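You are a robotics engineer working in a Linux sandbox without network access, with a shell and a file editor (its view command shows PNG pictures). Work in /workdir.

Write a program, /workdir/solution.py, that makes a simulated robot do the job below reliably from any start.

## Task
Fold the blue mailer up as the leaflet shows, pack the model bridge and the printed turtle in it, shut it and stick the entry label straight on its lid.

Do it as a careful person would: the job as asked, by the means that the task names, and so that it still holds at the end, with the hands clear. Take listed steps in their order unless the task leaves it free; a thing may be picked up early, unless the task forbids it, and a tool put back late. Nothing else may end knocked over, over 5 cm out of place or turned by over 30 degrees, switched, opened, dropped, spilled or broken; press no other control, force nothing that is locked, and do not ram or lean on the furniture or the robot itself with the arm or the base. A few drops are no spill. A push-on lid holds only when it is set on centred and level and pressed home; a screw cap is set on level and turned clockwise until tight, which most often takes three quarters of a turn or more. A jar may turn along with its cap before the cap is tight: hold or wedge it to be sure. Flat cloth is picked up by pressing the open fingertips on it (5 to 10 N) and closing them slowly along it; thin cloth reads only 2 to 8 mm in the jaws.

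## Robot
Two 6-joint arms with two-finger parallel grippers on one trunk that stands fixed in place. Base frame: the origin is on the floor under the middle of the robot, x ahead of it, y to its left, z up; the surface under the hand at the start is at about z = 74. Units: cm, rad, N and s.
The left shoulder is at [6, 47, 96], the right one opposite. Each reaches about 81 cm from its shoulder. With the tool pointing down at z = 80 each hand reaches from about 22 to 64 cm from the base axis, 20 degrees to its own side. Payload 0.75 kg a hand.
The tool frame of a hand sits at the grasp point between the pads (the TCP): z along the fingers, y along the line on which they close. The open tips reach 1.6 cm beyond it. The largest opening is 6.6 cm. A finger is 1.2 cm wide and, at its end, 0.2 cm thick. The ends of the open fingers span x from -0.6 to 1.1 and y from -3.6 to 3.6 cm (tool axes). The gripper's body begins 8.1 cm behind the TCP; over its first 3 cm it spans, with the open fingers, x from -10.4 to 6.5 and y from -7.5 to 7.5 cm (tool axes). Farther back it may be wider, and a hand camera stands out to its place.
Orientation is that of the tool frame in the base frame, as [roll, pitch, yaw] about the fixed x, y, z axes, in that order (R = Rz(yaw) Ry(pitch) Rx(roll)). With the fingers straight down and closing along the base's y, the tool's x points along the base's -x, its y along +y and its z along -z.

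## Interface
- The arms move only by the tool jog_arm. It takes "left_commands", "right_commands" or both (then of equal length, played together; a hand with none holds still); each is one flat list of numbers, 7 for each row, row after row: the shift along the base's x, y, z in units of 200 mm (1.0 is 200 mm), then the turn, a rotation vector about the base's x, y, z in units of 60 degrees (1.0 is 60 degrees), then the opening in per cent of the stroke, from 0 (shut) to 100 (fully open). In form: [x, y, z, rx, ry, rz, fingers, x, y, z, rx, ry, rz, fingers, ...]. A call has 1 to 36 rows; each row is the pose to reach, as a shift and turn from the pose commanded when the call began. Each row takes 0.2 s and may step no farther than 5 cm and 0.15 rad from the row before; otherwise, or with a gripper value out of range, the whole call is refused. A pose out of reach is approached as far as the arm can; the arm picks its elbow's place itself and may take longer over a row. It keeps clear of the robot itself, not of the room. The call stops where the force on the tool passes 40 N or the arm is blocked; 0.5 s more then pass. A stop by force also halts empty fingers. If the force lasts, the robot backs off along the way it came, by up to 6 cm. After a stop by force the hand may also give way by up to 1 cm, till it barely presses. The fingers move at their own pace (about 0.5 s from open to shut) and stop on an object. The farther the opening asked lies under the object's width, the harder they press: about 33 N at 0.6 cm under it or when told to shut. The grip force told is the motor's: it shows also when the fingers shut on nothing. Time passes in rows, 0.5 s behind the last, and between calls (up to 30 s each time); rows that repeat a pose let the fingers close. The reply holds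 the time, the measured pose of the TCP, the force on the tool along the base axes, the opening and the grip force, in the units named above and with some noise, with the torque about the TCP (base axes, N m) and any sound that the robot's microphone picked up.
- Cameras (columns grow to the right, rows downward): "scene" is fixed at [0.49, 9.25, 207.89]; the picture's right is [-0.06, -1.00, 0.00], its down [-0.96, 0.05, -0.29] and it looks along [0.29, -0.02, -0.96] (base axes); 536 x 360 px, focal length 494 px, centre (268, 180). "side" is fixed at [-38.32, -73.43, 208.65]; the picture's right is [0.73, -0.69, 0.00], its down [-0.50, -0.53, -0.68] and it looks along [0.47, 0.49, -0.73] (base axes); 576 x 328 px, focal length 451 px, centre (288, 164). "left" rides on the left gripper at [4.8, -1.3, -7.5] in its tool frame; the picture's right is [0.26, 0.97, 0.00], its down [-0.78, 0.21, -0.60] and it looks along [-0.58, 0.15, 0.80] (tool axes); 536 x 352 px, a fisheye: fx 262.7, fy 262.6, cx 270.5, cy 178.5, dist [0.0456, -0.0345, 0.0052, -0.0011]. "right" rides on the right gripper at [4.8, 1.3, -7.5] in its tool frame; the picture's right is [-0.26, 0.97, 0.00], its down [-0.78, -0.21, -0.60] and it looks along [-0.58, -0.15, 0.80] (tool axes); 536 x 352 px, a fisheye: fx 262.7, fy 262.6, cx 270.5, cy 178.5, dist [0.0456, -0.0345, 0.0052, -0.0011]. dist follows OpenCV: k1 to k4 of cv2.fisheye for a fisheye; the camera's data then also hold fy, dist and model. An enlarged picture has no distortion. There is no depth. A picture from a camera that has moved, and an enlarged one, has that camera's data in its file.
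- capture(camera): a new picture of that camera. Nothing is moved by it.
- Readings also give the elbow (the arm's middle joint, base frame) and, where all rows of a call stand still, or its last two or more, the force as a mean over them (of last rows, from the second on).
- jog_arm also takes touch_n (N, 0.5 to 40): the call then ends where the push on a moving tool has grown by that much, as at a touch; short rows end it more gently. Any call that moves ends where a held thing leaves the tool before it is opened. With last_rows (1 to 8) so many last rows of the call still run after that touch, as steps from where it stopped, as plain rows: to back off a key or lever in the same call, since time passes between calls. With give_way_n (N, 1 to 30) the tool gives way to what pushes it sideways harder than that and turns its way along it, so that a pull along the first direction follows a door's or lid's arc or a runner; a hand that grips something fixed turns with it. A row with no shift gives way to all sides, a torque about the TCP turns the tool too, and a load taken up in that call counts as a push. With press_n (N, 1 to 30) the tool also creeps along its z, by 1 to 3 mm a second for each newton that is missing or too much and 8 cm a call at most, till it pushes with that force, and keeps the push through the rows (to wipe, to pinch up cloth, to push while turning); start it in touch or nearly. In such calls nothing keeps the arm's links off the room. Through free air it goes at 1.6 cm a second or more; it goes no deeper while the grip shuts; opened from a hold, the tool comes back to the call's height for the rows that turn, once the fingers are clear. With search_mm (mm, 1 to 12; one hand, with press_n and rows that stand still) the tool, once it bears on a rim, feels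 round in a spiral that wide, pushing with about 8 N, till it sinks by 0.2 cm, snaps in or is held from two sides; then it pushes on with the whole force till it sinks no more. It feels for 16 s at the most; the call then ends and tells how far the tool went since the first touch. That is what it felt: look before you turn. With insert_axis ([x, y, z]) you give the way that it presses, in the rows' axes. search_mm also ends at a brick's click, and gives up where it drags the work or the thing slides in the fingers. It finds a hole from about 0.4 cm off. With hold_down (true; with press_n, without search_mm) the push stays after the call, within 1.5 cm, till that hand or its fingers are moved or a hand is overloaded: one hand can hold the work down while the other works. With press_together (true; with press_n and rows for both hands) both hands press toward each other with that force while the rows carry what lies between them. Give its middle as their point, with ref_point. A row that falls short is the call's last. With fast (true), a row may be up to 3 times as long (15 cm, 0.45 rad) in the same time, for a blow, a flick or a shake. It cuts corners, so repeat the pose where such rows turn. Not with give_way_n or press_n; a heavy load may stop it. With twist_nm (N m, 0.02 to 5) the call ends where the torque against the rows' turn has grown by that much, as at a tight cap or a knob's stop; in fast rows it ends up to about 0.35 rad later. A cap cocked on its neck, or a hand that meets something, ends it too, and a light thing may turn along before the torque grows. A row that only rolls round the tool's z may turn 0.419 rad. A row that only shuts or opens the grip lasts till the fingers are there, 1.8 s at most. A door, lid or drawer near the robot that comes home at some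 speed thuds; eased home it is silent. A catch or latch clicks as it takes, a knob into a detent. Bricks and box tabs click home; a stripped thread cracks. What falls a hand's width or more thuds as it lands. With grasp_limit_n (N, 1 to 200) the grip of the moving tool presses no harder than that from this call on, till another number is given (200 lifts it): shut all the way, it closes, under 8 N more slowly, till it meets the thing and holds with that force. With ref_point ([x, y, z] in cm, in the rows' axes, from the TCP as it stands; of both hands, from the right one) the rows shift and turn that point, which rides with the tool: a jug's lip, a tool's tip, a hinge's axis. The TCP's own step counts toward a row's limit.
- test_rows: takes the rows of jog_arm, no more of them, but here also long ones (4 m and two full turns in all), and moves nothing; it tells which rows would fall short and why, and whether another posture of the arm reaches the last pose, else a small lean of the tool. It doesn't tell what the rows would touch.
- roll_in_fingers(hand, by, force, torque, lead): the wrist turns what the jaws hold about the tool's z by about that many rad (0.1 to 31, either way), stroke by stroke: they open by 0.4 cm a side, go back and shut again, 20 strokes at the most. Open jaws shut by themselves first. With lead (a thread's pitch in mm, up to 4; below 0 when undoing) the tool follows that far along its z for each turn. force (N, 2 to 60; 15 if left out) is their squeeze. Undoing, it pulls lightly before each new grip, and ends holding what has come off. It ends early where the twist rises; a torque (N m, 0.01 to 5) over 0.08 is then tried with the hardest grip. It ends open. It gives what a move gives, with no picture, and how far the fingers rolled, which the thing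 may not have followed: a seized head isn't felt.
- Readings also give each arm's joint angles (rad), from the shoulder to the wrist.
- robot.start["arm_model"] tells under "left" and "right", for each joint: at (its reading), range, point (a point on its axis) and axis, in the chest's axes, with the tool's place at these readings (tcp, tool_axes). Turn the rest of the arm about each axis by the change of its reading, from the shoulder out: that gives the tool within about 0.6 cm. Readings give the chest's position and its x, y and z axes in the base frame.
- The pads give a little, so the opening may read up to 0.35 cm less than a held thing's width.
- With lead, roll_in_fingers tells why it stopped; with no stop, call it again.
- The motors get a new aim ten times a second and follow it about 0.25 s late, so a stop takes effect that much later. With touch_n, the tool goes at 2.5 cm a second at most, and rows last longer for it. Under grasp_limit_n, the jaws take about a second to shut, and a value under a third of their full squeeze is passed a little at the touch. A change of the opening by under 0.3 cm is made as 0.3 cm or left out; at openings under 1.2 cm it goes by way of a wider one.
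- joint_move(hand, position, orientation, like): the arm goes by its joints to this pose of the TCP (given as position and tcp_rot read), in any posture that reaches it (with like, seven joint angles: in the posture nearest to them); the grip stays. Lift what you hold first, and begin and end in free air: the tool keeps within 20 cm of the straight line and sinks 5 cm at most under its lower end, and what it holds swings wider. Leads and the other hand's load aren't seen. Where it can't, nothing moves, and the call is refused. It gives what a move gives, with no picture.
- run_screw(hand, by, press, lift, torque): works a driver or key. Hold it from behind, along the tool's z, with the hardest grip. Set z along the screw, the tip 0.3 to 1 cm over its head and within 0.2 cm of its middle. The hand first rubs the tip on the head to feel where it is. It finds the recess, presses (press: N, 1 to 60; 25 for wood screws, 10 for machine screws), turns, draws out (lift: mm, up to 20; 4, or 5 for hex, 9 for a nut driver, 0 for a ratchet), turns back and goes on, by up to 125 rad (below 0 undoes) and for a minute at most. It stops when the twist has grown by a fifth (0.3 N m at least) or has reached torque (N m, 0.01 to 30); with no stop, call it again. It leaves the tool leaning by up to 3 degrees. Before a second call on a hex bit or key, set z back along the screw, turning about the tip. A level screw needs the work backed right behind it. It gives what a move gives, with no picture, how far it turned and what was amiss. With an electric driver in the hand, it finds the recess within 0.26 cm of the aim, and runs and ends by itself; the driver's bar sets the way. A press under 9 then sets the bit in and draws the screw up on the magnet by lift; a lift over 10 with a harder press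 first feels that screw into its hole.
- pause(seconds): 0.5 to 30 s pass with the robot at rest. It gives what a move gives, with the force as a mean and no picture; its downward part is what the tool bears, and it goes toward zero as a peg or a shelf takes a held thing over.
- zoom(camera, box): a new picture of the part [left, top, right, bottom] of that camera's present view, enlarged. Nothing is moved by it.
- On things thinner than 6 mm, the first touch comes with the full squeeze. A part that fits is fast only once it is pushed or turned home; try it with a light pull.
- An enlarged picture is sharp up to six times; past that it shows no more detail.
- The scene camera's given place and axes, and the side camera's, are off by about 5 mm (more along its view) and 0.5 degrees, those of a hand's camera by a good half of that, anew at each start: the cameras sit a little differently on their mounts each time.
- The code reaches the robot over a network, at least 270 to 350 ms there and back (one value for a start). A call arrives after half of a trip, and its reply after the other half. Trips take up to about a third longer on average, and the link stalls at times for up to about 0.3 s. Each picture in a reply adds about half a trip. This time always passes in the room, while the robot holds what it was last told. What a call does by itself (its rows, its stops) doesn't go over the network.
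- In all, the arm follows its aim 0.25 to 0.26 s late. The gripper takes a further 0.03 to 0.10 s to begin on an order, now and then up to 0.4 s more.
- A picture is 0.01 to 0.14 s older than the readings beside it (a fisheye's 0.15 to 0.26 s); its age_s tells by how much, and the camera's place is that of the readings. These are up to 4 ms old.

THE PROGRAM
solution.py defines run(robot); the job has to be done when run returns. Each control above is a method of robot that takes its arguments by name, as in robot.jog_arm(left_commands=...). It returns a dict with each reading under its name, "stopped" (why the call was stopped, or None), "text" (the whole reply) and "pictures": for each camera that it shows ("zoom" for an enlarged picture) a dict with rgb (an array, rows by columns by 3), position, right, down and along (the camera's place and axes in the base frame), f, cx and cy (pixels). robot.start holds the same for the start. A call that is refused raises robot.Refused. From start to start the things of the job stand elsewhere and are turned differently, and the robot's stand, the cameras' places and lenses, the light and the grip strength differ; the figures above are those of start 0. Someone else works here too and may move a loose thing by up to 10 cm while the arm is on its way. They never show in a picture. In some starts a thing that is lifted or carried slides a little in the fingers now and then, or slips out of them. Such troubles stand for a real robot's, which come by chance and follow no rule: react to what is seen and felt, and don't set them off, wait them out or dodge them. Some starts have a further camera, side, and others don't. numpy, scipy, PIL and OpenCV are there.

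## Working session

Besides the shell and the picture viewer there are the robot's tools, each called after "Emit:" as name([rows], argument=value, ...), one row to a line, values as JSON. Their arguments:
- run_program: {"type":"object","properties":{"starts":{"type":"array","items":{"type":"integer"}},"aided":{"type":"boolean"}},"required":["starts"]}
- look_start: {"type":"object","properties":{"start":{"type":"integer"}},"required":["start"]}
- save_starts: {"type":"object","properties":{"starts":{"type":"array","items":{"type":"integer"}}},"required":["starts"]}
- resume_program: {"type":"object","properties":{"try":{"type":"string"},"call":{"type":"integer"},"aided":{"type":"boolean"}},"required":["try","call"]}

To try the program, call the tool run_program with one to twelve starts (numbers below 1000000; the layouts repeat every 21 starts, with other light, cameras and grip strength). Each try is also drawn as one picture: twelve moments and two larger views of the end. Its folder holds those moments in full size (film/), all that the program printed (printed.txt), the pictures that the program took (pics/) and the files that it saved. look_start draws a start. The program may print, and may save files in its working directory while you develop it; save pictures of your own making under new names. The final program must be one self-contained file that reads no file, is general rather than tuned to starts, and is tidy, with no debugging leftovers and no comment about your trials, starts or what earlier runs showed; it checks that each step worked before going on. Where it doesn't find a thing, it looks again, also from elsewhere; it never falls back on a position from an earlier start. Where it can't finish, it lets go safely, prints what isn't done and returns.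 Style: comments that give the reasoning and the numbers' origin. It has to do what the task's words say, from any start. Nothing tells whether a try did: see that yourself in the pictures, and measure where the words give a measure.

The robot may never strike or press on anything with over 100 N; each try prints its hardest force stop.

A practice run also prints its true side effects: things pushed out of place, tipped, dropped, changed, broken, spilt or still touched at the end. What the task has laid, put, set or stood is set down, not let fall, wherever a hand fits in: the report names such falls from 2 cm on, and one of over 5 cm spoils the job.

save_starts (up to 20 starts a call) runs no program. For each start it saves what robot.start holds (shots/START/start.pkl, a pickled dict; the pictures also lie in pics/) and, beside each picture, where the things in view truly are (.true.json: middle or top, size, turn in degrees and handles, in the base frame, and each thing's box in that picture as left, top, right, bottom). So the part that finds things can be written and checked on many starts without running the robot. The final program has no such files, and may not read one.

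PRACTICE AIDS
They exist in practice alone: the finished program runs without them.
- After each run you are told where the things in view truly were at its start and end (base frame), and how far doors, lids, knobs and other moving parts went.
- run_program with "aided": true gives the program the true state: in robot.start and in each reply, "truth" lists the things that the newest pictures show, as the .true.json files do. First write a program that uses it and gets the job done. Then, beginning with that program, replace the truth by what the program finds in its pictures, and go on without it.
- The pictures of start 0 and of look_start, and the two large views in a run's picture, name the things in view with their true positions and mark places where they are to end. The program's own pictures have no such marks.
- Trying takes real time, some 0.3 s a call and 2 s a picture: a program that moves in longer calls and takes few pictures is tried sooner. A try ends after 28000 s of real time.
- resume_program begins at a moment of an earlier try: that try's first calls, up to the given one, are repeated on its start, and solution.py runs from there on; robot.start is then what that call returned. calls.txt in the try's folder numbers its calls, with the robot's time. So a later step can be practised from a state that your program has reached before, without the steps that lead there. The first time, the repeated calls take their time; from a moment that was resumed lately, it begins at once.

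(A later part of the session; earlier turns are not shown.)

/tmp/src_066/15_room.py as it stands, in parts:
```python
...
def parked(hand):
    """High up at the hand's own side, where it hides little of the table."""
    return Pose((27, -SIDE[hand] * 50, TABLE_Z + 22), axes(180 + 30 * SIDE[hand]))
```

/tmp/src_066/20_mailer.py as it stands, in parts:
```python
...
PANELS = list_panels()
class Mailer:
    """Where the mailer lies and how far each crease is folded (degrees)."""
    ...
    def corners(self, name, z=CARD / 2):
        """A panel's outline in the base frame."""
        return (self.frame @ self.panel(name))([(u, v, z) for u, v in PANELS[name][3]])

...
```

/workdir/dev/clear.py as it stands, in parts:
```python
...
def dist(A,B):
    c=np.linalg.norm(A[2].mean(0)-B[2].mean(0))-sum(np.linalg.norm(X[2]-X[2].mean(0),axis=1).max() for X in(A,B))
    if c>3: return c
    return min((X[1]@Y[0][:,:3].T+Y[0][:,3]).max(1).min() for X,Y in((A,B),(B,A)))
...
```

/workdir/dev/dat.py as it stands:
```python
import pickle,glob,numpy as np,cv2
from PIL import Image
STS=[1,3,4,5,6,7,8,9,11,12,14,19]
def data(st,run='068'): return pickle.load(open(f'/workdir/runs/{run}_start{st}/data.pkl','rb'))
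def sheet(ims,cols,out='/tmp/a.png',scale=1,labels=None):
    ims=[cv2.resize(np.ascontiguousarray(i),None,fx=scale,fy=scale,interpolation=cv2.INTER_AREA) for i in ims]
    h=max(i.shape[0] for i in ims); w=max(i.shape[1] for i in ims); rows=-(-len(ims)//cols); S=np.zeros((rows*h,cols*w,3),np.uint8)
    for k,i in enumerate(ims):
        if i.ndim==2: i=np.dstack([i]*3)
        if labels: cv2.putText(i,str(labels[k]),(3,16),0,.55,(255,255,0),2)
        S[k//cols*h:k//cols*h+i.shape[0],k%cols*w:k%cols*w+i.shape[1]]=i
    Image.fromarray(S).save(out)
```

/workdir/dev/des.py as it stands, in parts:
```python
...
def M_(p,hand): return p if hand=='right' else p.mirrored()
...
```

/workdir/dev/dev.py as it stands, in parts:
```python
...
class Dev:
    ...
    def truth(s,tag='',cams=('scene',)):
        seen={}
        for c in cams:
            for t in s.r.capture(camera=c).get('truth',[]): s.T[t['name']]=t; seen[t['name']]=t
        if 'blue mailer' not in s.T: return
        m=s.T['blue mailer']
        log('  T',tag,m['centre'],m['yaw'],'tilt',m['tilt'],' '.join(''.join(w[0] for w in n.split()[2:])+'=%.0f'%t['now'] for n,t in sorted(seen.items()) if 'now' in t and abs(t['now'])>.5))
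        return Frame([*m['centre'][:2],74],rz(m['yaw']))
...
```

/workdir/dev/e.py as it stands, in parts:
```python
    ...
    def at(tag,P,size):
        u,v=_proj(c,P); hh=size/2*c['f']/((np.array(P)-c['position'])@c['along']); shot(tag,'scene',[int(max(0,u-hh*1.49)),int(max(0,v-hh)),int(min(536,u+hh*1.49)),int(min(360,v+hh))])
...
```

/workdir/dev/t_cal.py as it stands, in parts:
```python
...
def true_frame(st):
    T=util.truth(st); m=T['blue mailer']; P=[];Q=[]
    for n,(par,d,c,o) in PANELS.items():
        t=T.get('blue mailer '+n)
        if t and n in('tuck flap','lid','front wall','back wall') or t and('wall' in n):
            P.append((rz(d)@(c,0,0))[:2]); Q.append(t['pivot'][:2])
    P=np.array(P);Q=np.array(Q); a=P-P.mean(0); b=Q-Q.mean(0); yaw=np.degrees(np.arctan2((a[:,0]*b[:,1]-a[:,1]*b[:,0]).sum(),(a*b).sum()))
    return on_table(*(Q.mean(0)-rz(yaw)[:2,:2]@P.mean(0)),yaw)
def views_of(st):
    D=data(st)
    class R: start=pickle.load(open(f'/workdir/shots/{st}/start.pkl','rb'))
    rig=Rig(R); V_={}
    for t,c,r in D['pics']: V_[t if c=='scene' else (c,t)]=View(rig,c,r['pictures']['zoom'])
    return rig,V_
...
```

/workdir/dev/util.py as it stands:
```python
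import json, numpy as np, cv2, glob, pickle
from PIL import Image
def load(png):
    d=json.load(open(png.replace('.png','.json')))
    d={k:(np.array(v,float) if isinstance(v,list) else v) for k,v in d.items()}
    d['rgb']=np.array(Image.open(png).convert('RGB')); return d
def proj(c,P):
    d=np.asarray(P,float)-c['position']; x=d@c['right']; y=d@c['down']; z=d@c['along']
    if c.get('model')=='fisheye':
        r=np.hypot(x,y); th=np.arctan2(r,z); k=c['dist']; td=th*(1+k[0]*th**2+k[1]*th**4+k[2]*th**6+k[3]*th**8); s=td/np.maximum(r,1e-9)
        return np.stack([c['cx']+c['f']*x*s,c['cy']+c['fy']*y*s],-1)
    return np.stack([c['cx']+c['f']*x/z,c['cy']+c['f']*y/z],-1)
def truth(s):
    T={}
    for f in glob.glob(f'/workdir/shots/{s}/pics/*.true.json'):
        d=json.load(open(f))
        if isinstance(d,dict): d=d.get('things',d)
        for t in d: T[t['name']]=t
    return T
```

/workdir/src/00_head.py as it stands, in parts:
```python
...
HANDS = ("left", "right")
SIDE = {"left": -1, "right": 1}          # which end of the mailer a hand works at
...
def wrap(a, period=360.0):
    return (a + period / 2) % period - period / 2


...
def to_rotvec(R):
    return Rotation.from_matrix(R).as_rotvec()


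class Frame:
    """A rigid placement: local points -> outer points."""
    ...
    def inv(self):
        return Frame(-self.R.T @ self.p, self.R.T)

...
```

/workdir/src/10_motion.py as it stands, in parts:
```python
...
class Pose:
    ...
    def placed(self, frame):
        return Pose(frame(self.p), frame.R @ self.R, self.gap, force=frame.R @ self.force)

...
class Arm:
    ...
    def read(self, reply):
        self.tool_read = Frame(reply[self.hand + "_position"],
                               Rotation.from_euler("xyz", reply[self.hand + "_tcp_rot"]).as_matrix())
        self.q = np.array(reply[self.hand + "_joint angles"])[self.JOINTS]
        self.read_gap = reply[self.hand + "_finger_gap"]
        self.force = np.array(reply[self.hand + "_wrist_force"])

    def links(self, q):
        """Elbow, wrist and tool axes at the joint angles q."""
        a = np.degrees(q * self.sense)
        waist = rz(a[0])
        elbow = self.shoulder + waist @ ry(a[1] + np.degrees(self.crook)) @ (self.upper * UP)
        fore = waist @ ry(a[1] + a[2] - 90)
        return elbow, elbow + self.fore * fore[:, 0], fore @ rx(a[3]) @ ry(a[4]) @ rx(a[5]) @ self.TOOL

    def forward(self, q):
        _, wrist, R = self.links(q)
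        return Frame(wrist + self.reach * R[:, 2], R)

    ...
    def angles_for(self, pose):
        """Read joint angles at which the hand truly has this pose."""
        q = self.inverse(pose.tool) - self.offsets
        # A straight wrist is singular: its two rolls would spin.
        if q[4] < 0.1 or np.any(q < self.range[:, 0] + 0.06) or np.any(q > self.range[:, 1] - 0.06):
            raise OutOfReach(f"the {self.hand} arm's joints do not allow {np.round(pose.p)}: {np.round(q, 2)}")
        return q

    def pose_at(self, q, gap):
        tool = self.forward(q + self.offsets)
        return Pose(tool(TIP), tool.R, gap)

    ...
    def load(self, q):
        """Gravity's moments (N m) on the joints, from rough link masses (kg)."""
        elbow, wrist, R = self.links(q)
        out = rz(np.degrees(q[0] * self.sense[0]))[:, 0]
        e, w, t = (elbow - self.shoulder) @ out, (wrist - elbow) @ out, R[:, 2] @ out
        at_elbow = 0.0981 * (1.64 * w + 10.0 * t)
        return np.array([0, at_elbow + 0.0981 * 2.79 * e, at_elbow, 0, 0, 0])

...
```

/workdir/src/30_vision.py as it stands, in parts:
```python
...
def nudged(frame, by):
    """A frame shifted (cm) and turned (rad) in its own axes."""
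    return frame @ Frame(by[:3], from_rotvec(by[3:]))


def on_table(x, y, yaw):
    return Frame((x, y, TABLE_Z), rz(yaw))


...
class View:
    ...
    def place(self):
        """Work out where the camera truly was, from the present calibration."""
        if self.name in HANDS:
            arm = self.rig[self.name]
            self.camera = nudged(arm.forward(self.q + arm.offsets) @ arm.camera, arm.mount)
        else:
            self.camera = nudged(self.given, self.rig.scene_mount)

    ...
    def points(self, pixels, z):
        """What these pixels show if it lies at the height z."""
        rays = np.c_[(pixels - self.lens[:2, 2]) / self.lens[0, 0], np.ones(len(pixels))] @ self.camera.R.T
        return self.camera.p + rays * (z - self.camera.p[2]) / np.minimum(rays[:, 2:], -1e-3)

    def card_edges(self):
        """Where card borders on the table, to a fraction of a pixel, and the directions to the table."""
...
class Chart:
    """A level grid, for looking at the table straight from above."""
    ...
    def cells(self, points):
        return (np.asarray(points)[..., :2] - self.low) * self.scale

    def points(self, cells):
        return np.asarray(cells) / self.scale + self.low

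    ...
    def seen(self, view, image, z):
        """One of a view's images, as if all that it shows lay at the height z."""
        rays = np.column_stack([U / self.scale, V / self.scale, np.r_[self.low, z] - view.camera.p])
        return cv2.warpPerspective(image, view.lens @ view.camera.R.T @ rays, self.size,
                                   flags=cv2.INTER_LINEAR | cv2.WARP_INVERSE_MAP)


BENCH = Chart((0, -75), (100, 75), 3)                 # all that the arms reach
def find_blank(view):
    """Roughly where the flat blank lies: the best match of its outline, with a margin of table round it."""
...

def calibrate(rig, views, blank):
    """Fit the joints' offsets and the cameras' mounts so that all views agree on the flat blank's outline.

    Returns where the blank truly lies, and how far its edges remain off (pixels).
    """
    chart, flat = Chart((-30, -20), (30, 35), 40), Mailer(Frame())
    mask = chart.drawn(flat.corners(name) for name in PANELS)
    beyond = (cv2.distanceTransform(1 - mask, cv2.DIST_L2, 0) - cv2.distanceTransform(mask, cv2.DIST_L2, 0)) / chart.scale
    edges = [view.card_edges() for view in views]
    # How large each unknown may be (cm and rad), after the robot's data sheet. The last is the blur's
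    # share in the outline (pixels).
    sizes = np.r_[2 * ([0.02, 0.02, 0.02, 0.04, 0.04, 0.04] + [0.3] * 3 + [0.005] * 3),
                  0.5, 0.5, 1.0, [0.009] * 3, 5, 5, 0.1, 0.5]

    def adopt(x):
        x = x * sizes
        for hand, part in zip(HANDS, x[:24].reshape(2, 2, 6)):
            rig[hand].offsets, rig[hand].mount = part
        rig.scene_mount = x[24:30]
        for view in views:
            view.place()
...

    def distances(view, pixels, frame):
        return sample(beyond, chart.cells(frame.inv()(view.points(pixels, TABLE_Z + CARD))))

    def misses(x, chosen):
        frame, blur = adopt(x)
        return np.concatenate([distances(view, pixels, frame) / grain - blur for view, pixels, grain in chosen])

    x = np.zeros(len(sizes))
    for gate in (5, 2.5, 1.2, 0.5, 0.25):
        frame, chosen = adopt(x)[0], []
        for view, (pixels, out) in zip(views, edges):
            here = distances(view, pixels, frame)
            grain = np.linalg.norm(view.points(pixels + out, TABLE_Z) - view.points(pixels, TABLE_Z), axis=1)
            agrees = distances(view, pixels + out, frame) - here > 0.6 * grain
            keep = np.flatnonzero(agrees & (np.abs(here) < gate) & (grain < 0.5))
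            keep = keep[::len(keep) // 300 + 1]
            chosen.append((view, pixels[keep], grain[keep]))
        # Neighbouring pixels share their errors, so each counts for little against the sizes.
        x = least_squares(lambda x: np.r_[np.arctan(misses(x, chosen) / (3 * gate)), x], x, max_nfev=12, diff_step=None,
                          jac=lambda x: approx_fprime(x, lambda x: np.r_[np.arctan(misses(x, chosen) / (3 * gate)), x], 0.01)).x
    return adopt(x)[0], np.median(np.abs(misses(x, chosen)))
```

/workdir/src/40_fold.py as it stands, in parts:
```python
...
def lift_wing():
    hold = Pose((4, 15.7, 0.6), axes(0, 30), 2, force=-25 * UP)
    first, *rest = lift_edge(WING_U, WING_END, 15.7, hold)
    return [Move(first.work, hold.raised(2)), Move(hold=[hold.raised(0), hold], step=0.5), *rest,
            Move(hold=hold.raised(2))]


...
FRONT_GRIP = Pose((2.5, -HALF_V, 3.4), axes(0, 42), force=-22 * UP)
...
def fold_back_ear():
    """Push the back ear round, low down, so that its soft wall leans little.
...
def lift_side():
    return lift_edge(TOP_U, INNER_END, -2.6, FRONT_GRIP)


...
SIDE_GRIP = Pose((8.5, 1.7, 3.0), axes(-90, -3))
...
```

View /tmp/a.png

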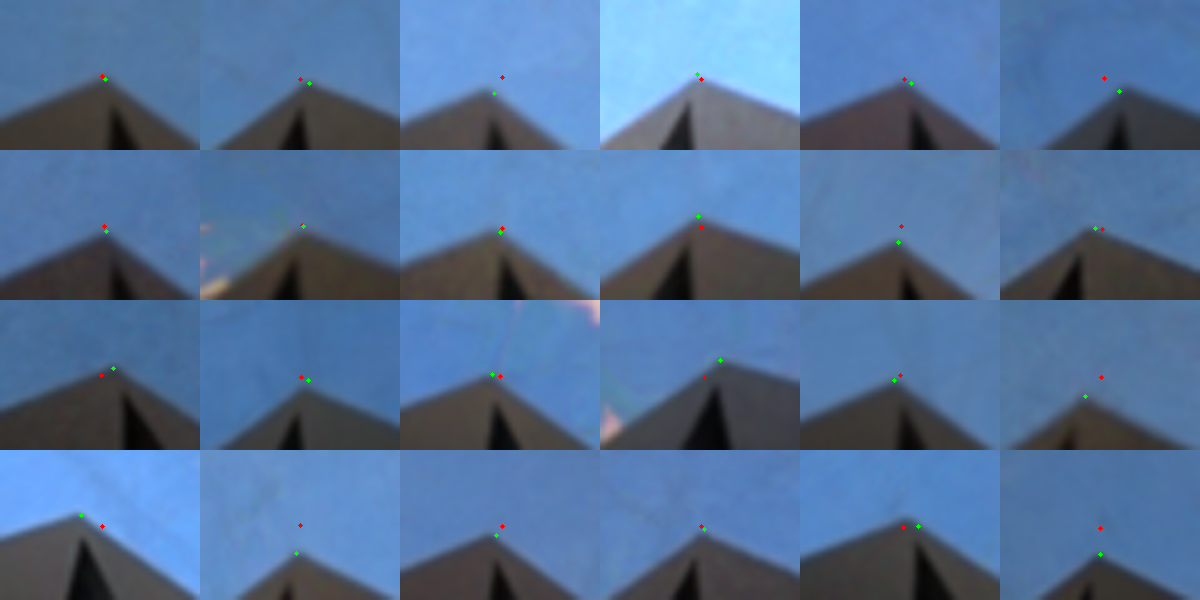

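View /tmp/b.png

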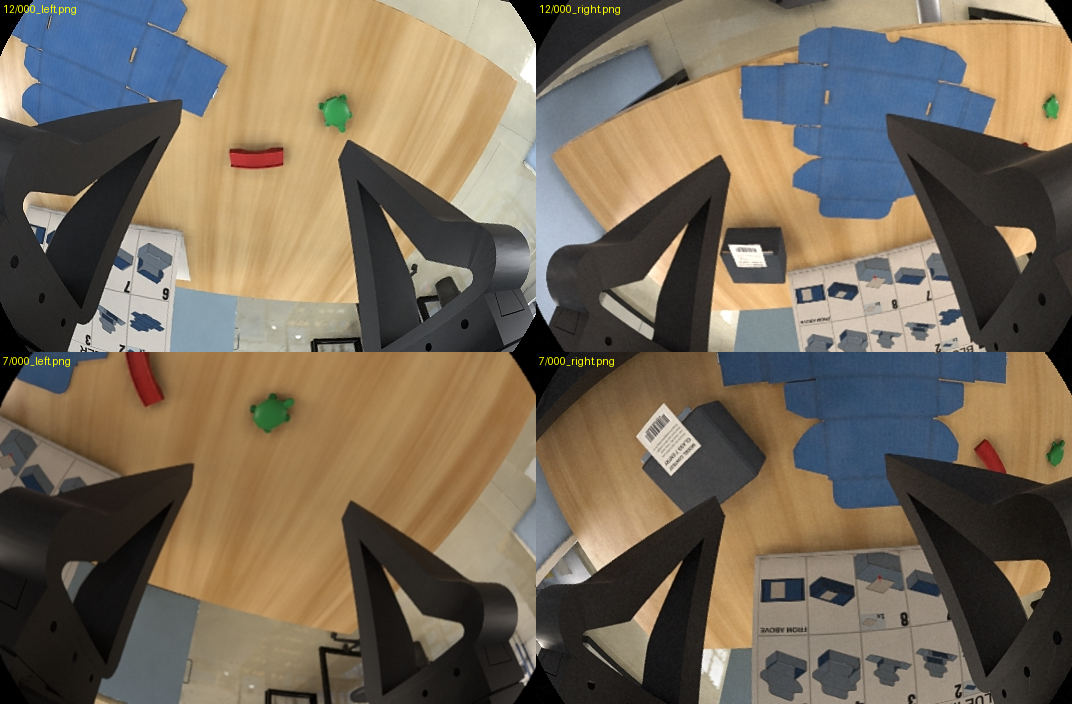

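```bash
cd /workdir && cat > dev/t_cal3.py <<'EOF'
from t_cal import *
C=pickle.load(open('/tmp/cal068.pkl','rb'))
ch=Chart((-1,-12),(23,26),32); flat=Mailer(Frame()); ims=[]
for kind in('scene','hand'):
  acc=np.zeros(ch.size[::-1],np.float32)
  for st in STS:
    rig,Vs=views_of(st)
    vs=[v for k,v in Vs.items() if k=='blank' or isinstance(k,tuple)]
    G,res=calibrate(rig,vs,find_blank(Vs['full']))
    for v in vs:
        if (v.name=='scene')!=(kind=='scene'): continue
        p,o=v.card_edges(); g=np.linalg.norm(v.points(p+o,74)-v.points(p,74),axis=1); P=G.inv()(v.points(p[g<.25],74.28)); P[:,0]=abs(P[:,0]); c=np.round(ch.cells(P)).astype(int); c=c[(c>=0).all(1)&(c<ch.size).all(1)]; np.add.at(acc,(c[:,1],c[:,0]),1)
  im=np.dstack([np.clip(acc*(90 if kind=='scene' else 25),0,255).astype(np.uint8)]*3)
  for n in PANELS: cv2.polylines(im,[np.round(ch.cells(flat.corners(n))).astype(np.int32)],True,(255,0,0),1)
  ims.append(im[::-1])
sheet(ims,2)
EOF
cd dev && OMP_NUM_THREADS=1 python3 t_cal3.py
```

```text
(no output)
```

View /tmp/a.png

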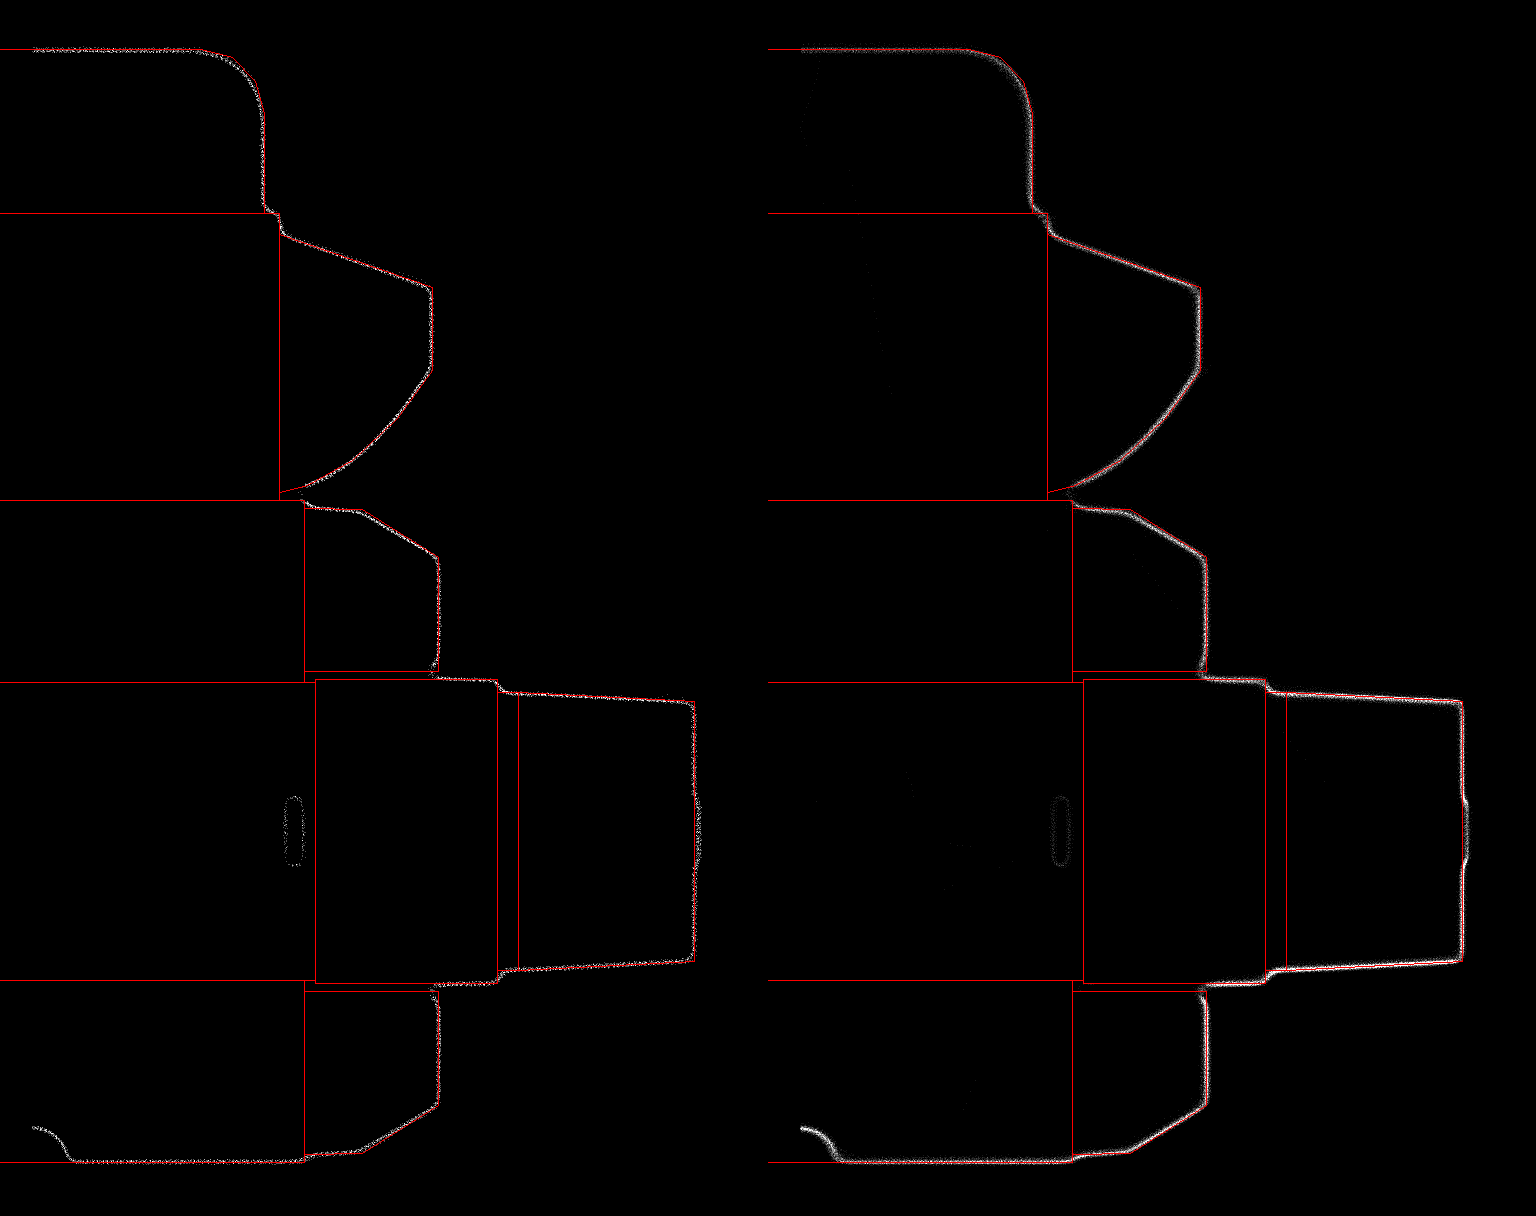

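```bash
cd /workdir && cat > dev/t_cal4.py <<'EOF'
from t_cal import *
import des,inspect
src=open('/workdir/src/30_vision.py').read(); src=src[src.index('def calibrate'):]
def variant(*rep):
    s=src
    for a,b in rep: assert a in s; s=s.replace(a,b)
    g=dict(vars(des)); exec(s.replace("np.median(np.abs(misses(x, chosen)))","np.sqrt(np.mean(np.arctan(misses(x, chosen))**2))"),g); return g['calibrate']
A=variant(); B=variant(("5, 5, 0.1, 0.5]","1e-4,1e-4,1e-6,0.5]")); Cc=variant(("0.5, 0.25):","0.5, 0.25,.25,.25,.25):"),("max_nfev=12","max_nfev=40"))
P=[FRONT_GRIP,SIDE_GRIP,lift_side()[0].work[0],fold_back_ear()[1].work[4],lift_wing()[0].work[0]]
for st in (1,3,6,9,12,19):
    T=true_frame(st); R=[]
    for f,F in((B,T),(A,None),(Cc,T)):
        rig,Vs=views_of(st); vs=[v for k,v in Vs.items() if k=='blank' or isinstance(k,tuple)]
        G,res=f(rig,vs,F or find_blank(Vs['full'])); R.append(rig); W_=on_table(37,0,-90); Wp=G@T.inv()@W_
        E=[R[0][h].pose_at(rig[h].angles_for(M_(p,h).placed(Wp)),0).p-M_(p,h).placed(W_).p for h in HANDS for p in P]
        print(st,util.truth(st)['blue mailer']['yaw'],'%.1f'%T.yaw,(G.p-T.p)[:2],'%.2f'%wrap(G.yaw-T.yaw),'res %.3f'%res,*[np.degrees(rig[h].offsets).round(1) for h in HANDS],np.abs(E).max(0))
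EOF
cd dev && OMP_NUM_THREADS=1 python3 t_cal4.py
```

```text
1 15.0 14.5 [-0. -0.] 0.00 res 0.346 [-0.8 -0.3  0.2  2.5 -0.1  3.2] [ 0.9  0.5 -0.5 -2.2  0.2 -2.1] [0. 0. 0.]
1 15.0 14.5 [ 0.34 -0.01] 0.53 res 0.294 [-0.9 -0.1 -0.1  2.5 -0.1  3.3] [ 0.7  0.5 -0.6 -2.2  0.2 -2.9] [0.36 0.24 0.04]
1 15.0 14.5 [ 0.33 -0.02] 0.49 res 0.292 [-0.9 -0.1 -0.1  2.5 -0.1  3.3] [ 0.7  0.5 -0.6 -2.2  0.1 -2.9] [0.35 0.23 0.04]
3 -142.0 -141.6 [0. 0.] 0.00 res 0.427 [ 0.2 -0.8  0.9  0.8 -2.1 -5.3] [ 0.3 -0.3  0.2  0.1 -1.2  2.4] [0. 0. 0.]
3 -142.0 -141.6 [ 0.24 -0.47] 0.01 res 0.433 [ 0.5 -0.3  0.   0.6 -2.  -5.1] [-0.1 -0.4  0.4  0.1 -1.1  1.4] [0.2  0.17 0.12]
3 -142.0 -141.6 [ 0.29 -0.44] 0.06 res 0.421 [ 0.4 -0.2 -0.   0.6 -2.  -5.1] [-0.2 -0.4  0.4  0.1 -1.2  1.3] [0.2  0.15 0.14]
6 -90.0 -89.7 [-0. -0.] 0.00 res 0.394 [ 0.1 -0.2 -0.   1.2 -1.   3.1] [ 0.3 -0.1  0.2 -0.2 -0.8  3.1] [0. 0. 0.]
6 -90.0 -89.7 [ 0.48 -0.27] 0.20 res 0.391 [-0.2 -0.4 -0.2  1.1 -1.1  2.6] [-0.3  0.1  0.  -0.3 -0.7  2. ] [0.24 0.29 0.3 ]
6 -90.0 -89.7 [ 0.6  -0.28] 0.29 res 0.389 [-0.3 -0.4 -0.2  1.1 -1.1  2.6] [-0.4  0.1 -0.  -0.3 -0.7  1.8] [0.3  0.4  0.31]
9 -100.0 -99.6 [-0. -0.] -0.00 res 0.401 [ 0.8 -0.3  0.5  1.2 -3.7 -0.9] [-0.  -0.6  0.7 -0.2 -0.6 -2. ] [0. 0. 0.]
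9 -100.0 -99.6 [ 0.17 -0.46] -0.50 res 0.392 [ 1.  -0.  -0.2  0.8 -3.9 -1.5] [-0.6 -0.4  0.8 -0.2 -0.6 -2.5] [0.22 0.41 0.18]
9 -100.0 -99.6 [ 0.19 -0.44] -0.51 res 0.387 [ 1.  -0.  -0.2  0.8 -3.9 -1.5] [-0.6 -0.4  0.8 -0.2 -0.6 -2.4] [0.22 0.41 0.17]
12 -106.0 -106.4 [-0.  0.] 0.00 res 0.357 [ 0.3 -0.2  0.3 -0.4 -0.6 -0.2] [ 0.3 -0.4  0.7 -0.3 -1.5 -1.6] [0. 0. 0.]
12 -106.0 -106.4 [ 0.24 -0.16] 0.31 res 0.366 [ 0.3 -0.1 -0.  -0.5 -0.6 -0.1] [ 0.  -0.2  0.5 -0.4 -1.5 -2.2] [0.23 0.13 0.08]
12 -106.0 -106.4 [ 0.22 -0.15] 0.28 res 0.363 [ 0.3 -0.1 -0.  -0.5 -0.6 -0.1] [ 0.1 -0.2  0.5 -0.4 -1.5 -2.1] [0.2  0.12 0.09]
19 -91.0 -91.2 [-0.  0.] 0.00 res 0.388 [ 0.1 -0.3  0.1  0.5 -0.6 -2.5] [ 1.1  0.1  0.1 -1.7 -1.7 -0.3] [0. 0. 0.]
19 -91.0 -91.2 [ 0.4 -0.1] 0.98 res 0.377 [-0.1 -0.3 -0.1  0.4 -0.6 -2.1] [ 0.8  0.2 -0.1 -1.8 -1.8 -1.8] [0.55 0.36 0.1 ]
19 -91.0 -91.2 [ 0.4  -0.03] 0.91 res 0.357 [-0.1 -0.2 -0.1  0.4 -0.6 -2.2] [ 0.9  0.2 -0.2 -1.9 -1.8 -1.7] [0.52 0.37 0.05]
```

```bash
cd /workdir && cat > dev/t_cal5.py <<'EOF'
from t_cal import *
import des
src=open('/workdir/src/30_vision.py').read(); src=src[src.index('def calibrate'):]
g=dict(vars(des)); exec(src.replace("np.median(np.abs(misses(x, chosen)))","(chosen,distances,x[33]*.5)"),g)
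out={}
for st in STS:
    T=true_frame(st); rig,Vs=views_of(st); vs=[v for k,v in Vs.items() if k=='blank' or isinstance(k,tuple)]
    G,(chosen,dist,blur)=g['calibrate'](rig,vs,T); L=[]; r0=[];r1=[]
    for v,px,gr in chosen:
        if len(px)<60: continue
        c0=v.camera
        def f(x): v.camera=nudged(c0,x*[1,1,1,.03,.03,.03]); return np.arctan((dist(v,px,G)/gr-blur)/.75)*.75
        o=least_squares(f,np.zeros(6),jac=lambda x:approx_fprime(x,f,.003)); r0.append(f(np.zeros(6)).std()); r1.append(f(o.x).std())
        c=T@G.inv()@v.camera; L.append((v.name,getattr(v,'q',None),c.p,c.R,np.linalg.qr(o.jac/[1,1,1,.03,.03,.03])[1]))
    print(st,'blur %.2f'%blur,len(L),'%.2f -> %.2f'%(np.mean(r0),np.mean(r1))); out[st]=L
pickle.dump(out,open('/tmp/pnp.pkl','wb'))
EOF
cd dev && OMP_NUM_THREADS=1 python3 t_cal5.py
cat > t_cal6.py <<'EOF'
from t_cal import *
P=pickle.load(open('/tmp/pnp.pkl','rb'))
def torques(A,q):
    def h(q):
        e,w,R=A.links(q); return 0.0981*(1.15*e[2]+1.64*w[2]+10*R[2,2]+ -.3*R[2,0])
    return -approx_fprime(q,h,1e-5)
rows=[]
for st in STS:
    for h in HANDS:
        A=ARM[h]; L=[l for l in P[st] if l[0]==h]; tq=[torques(A,l[1]) for l in L]
        dirs=[np.sign(l[1]-(L[i-1][1] if i else A.angles_for(parked(h)))) for i,l in enumerate(L)]
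        def f(x):
            r=[]
            for (n,q,p,R,J),t,dr in zip(L,tq,dirs):
                c=Frame(x[30:33]*[1,SIDE[h],1])@nudged(A.forward(q+x[:6]+x[12:18]*t+x[18:24]*np.tanh(t/.05)+x[24:30]*dr)@A.camera,x[6:12]); e=Frame(p,R).inv()@c
                r.append(J@np.r_[e.p,to_rotvec(e.R)])
            return np.r_[np.concatenate(r),x[:12]/np.array([.03]*6+[.25]*3+[.005]*3)]
        x=np.zeros(33); x[:12]=least_squares(lambda y:f(np.r_[y,x[12:]]),x[:12]).x; J=approx_fprime(x,f,1e-6); Q=np.linalg.qr(J[:,:12])[0]; K=J[:,12:]-Q@(Q.T@J[:,12:]); rows.append((K,f(x)))
K=np.vstack([r[0] for r in rows]); b=np.concatenate([r[1] for r in rows]); print('base',b.std())
for n,idx in dict(comp=[1,2,3,4],sign=[9,10,11],dirs=range(12,18),base=[18,19,20],cs=[1,2,3,4,9,10,11],all=[1,2,3,4,9,10,11,*range(12,21)]).items():
    idx=list(idx); c=-np.linalg.lstsq(K[:,idx],b,rcond=None)[0]; print(n,'%.2f'%(b+K[:,idx]@c).std(),c*1000)
EOF
OMP_NUM_THREADS=1 python3 t_cal6.py
```

```text
1 blur -0.48 18 0.26 -> 0.23
3 blur -0.25 19 0.37 -> 0.28
4 blur -0.05 19 0.32 -> 0.26
5 blur -0.54 19 0.28 -> 0.25
6 blur -0.33 19 0.33 -> 0.25
7 blur -0.54 19 0.32 -> 0.25
8 blur -0.21 19 0.33 -> 0.25
9 blur 0.09 19 0.34 -> 0.27
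11 blur -0.55 17 0.31 -> 0.25
12 blur -0.13 19 0.31 -> 0.27
14 blur -0.23 19 0.30 -> 0.26
19 blur -0.26 19 0.31 -> 0.25
base 1.9411635319246594
comp 1.84 [ 0.19  0.84  1.28 -0.03]
sign 1.89 [ 0.59 -0.43 -1.  ]
dirs 1.88 [ 0.1   0.09 -0.32 -0.01 -0.1   0.11]
base 1.82 [-93.31 -76.79  66.38]
cs 1.80 [ 0.19  0.9  -2.5   2.23  1.18 -0.73 -1.04]
all 1.79 [  -0.     -0.05   -4.67    2.48    1.35   -0.58   -0.79    0.1    -0.05   -0.16    0.08   -0.13   -0.14  -52.83 -107.51   67.66]
```

```bash
cd /workdir && python3 - <<'EOF'
p='/workdir/src/30_vision.py'; s=open(p).read()
a=s.index("        # Neighbouring pixels share"); b=s.index("    return adopt(x)[0], np.median")
s=s[:a]+'''        x = least_squares(cost, x, lambda x, gate: approx_fprime(x, cost, 0.01, gate), max_nfev=12, args=(gate,)).x
'''+s[b:]
s=s.replace("def misses(x, chosen):","def misses(x):").replace("misses(x, chosen)","misses(x)")
s=s.replace('''    x = np.zeros(len(sizes))
''','''    def cost(x, gate):
        """Stray pixels count little; so does each of the others, for those of a view share their errors."""
        return np.r_[0.3 * np.arctan(misses(x) / (3 * gate)), x]

    x = np.zeros(len(sizes))
''')
open(p,'w').write(s)
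EOF
cat > dev/t_cal4.py <<'EOF'
from t_cal import *
import des,inspect
src=open('/workdir/src/30_vision.py').read(); src=src[src.index('def calibrate'):]
def variant(*rep):
    s=src
    for a,b in rep: assert a in s; s=s.replace(a,b)
    g=dict(vars(des)); exec(s,g); return g['calibrate']
B=variant(("5, 5, 0.1, 0.5]","1e-4,1e-4,1e-6,0.5]")); ws=('1.0','0.3','0.15','0.07'); As=[variant(("0.3 * np.arctan","(%s if gate<1 else .5) * np.arctan"%w)) for w in ws]
P=[FRONT_GRIP,SIDE_GRIP,lift_side()[0].work[0],fold_back_ear()[1].work[4],lift_wing()[0].work[0]]
O={w:[] for w in ws}
for st in STS:
    T=true_frame(st); R=[]
    for w,f in zip((0,*ws),(B,*As)):
        rig,Vs=views_of(st); vs=[v for k,v in Vs.items() if k=='blank' or isinstance(k,tuple)]
        G,res=f(rig,vs,T); R.append(rig); W_=on_table(37,0,-90); Wp=G@T.inv()@W_
        E=[R[0][h].pose_at(rig[h].angles_for(M_(p,h).placed(Wp)),0).p-M_(p,h).placed(W_).p for h in HANDS for p in P]
        if w: O[w].append((np.r_[(G.p-T.p)[:2],wrap(G.yaw-T.yaw)],np.array(E),np.degrees([rig[h].mount[3:] for h in HANDS]),np.array([rig[h].mount[:3] for h in HANDS]),np.degrees([rig[h].offsets for h in HANDS])))
rms=lambda a,ax:np.sqrt((np.array(a)**2).mean(ax))
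for w in ws:
    a,E,mr,mt,of=zip(*O[w]); print(w,'pose',rms(a,0),'E',rms(E,(0,1)),np.abs(E).max((0,1)),'per pose',rms(E,(0,2)),'mount',rms(mr,(0,1)),rms(mt,(0,1)),rms(of,(0,1)))
EOF
cd dev && OMP_NUM_THREADS=1 python3 t_cal4.py
```

```text
1.0 pose [0.27 0.33 0.43] E [0.14 0.14 0.09] [0.51 0.39 0.25] per pose [0.13 0.12 0.11 0.12 0.16 0.09 0.1  0.14 0.11 0.15] mount [0.16 0.15 0.14] [0.15 0.17 0.22] [0.67 0.26 0.36 1.5  1.3  2.27]
0.3 pose [0.26 0.3  0.36] E [0.13 0.13 0.1 ] [0.51 0.39 0.25] per pose [0.13 0.11 0.1  0.11 0.14 0.1  0.1  0.14 0.1  0.14] mount [0.11 0.1  0.08] [0.13 0.16 0.19] [0.65 0.24 0.32 1.5  1.3  2.23]
0.15 pose [0.26 0.3  0.35] E [0.12 0.13 0.11] [0.51 0.39 0.27] per pose [0.13 0.11 0.1  0.11 0.14 0.1  0.1  0.14 0.11 0.14] mount [0.09 0.07 0.06] [0.13 0.15 0.17] [0.65 0.22 0.3  1.5  1.29 2.2 ]
0.07 pose [0.28 0.33 0.49] E [0.16 0.18 0.16] [0.55 0.51 0.49] per pose [0.16 0.14 0.14 0.14 0.18 0.16 0.15 0.2  0.17 0.2 ] mount [0.06 0.05 0.04] [0.1  0.13 0.12] [0.63 0.21 0.25 1.45 1.25 1.94]
```

```bash
cd /workdir && cat > dev/t_leaf.py <<'EOF'
from t_cal import *
C=pickle.load(open('/tmp/cal068.pkl','rb'))
def cal(st):
    rig,Vs=views_of(st); rig.scene_mount=C[st][1]
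    for h in HANDS: rig[h].offsets,rig[h].mount=C[st][0][h]
    for v in Vs.values(): v.place()
    return rig,Vs
if __name__=='__main__':
  for st,px in((1,[(203,284),(183,127),(79,105),(102,317)]),(6,[(154,181),(254,109),(219,32),(97,114)]),(7,[(327,100),(399,200),(485,163),(391,30)])):
    v=cal(st)[1]['full']; px=np.array(px,float); B=v.points(px[:2],74); w=np.linalg.norm(B[0]-B[1]); zs=np.arange(75,115,.2); z=zs[np.argmin([abs(np.linalg.norm(np.diff(v.points(px[2:],z),axis=0))-w) for z in zs])]; print(st,B,w,v.points(px[2:],z))
  ims=[]
  for st in STS:
    v=cal(st)[1]['full']; ims.append(BENCH.seen(v,v.rgb,74).astype(np.uint8).transpose(1,0,2)[::-1,::-1])
  sheet(ims,3,labels=STS)
  sheet([np.array(Image.open(f).convert('RGB')) for f in sorted(glob.glob('/workdir/shots/*/pics/000_side.png'))[:6]],3,'/tmp/b.png')
EOF
cd dev && OMP_NUM_THREADS=1 python3 t_leaf.py
```

```text
1 [[65.77 34.36 74.  ]
 [67.16 -7.67 74.  ]] 42.052167066967485 [[ 82.61  -6.84 100.2 ]
 [ 80.52  35.12 100.2 ]]
6 [[ 64.88  25.62  74.  ]
 [ 56.5  -15.3   74.  ]] 41.768787776251465 [[ 70.57 -17.81 102.2 ]
 [ 78.89  23.1  102.2 ]]
7 [[ 62.6   14.41  74.  ]
 [ 56.6  -26.59  74.  ]] 41.443441691467314 [[ 68.79 -28.14 101.4 ]
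 [ 76.66  12.53 101.4 ]]
```

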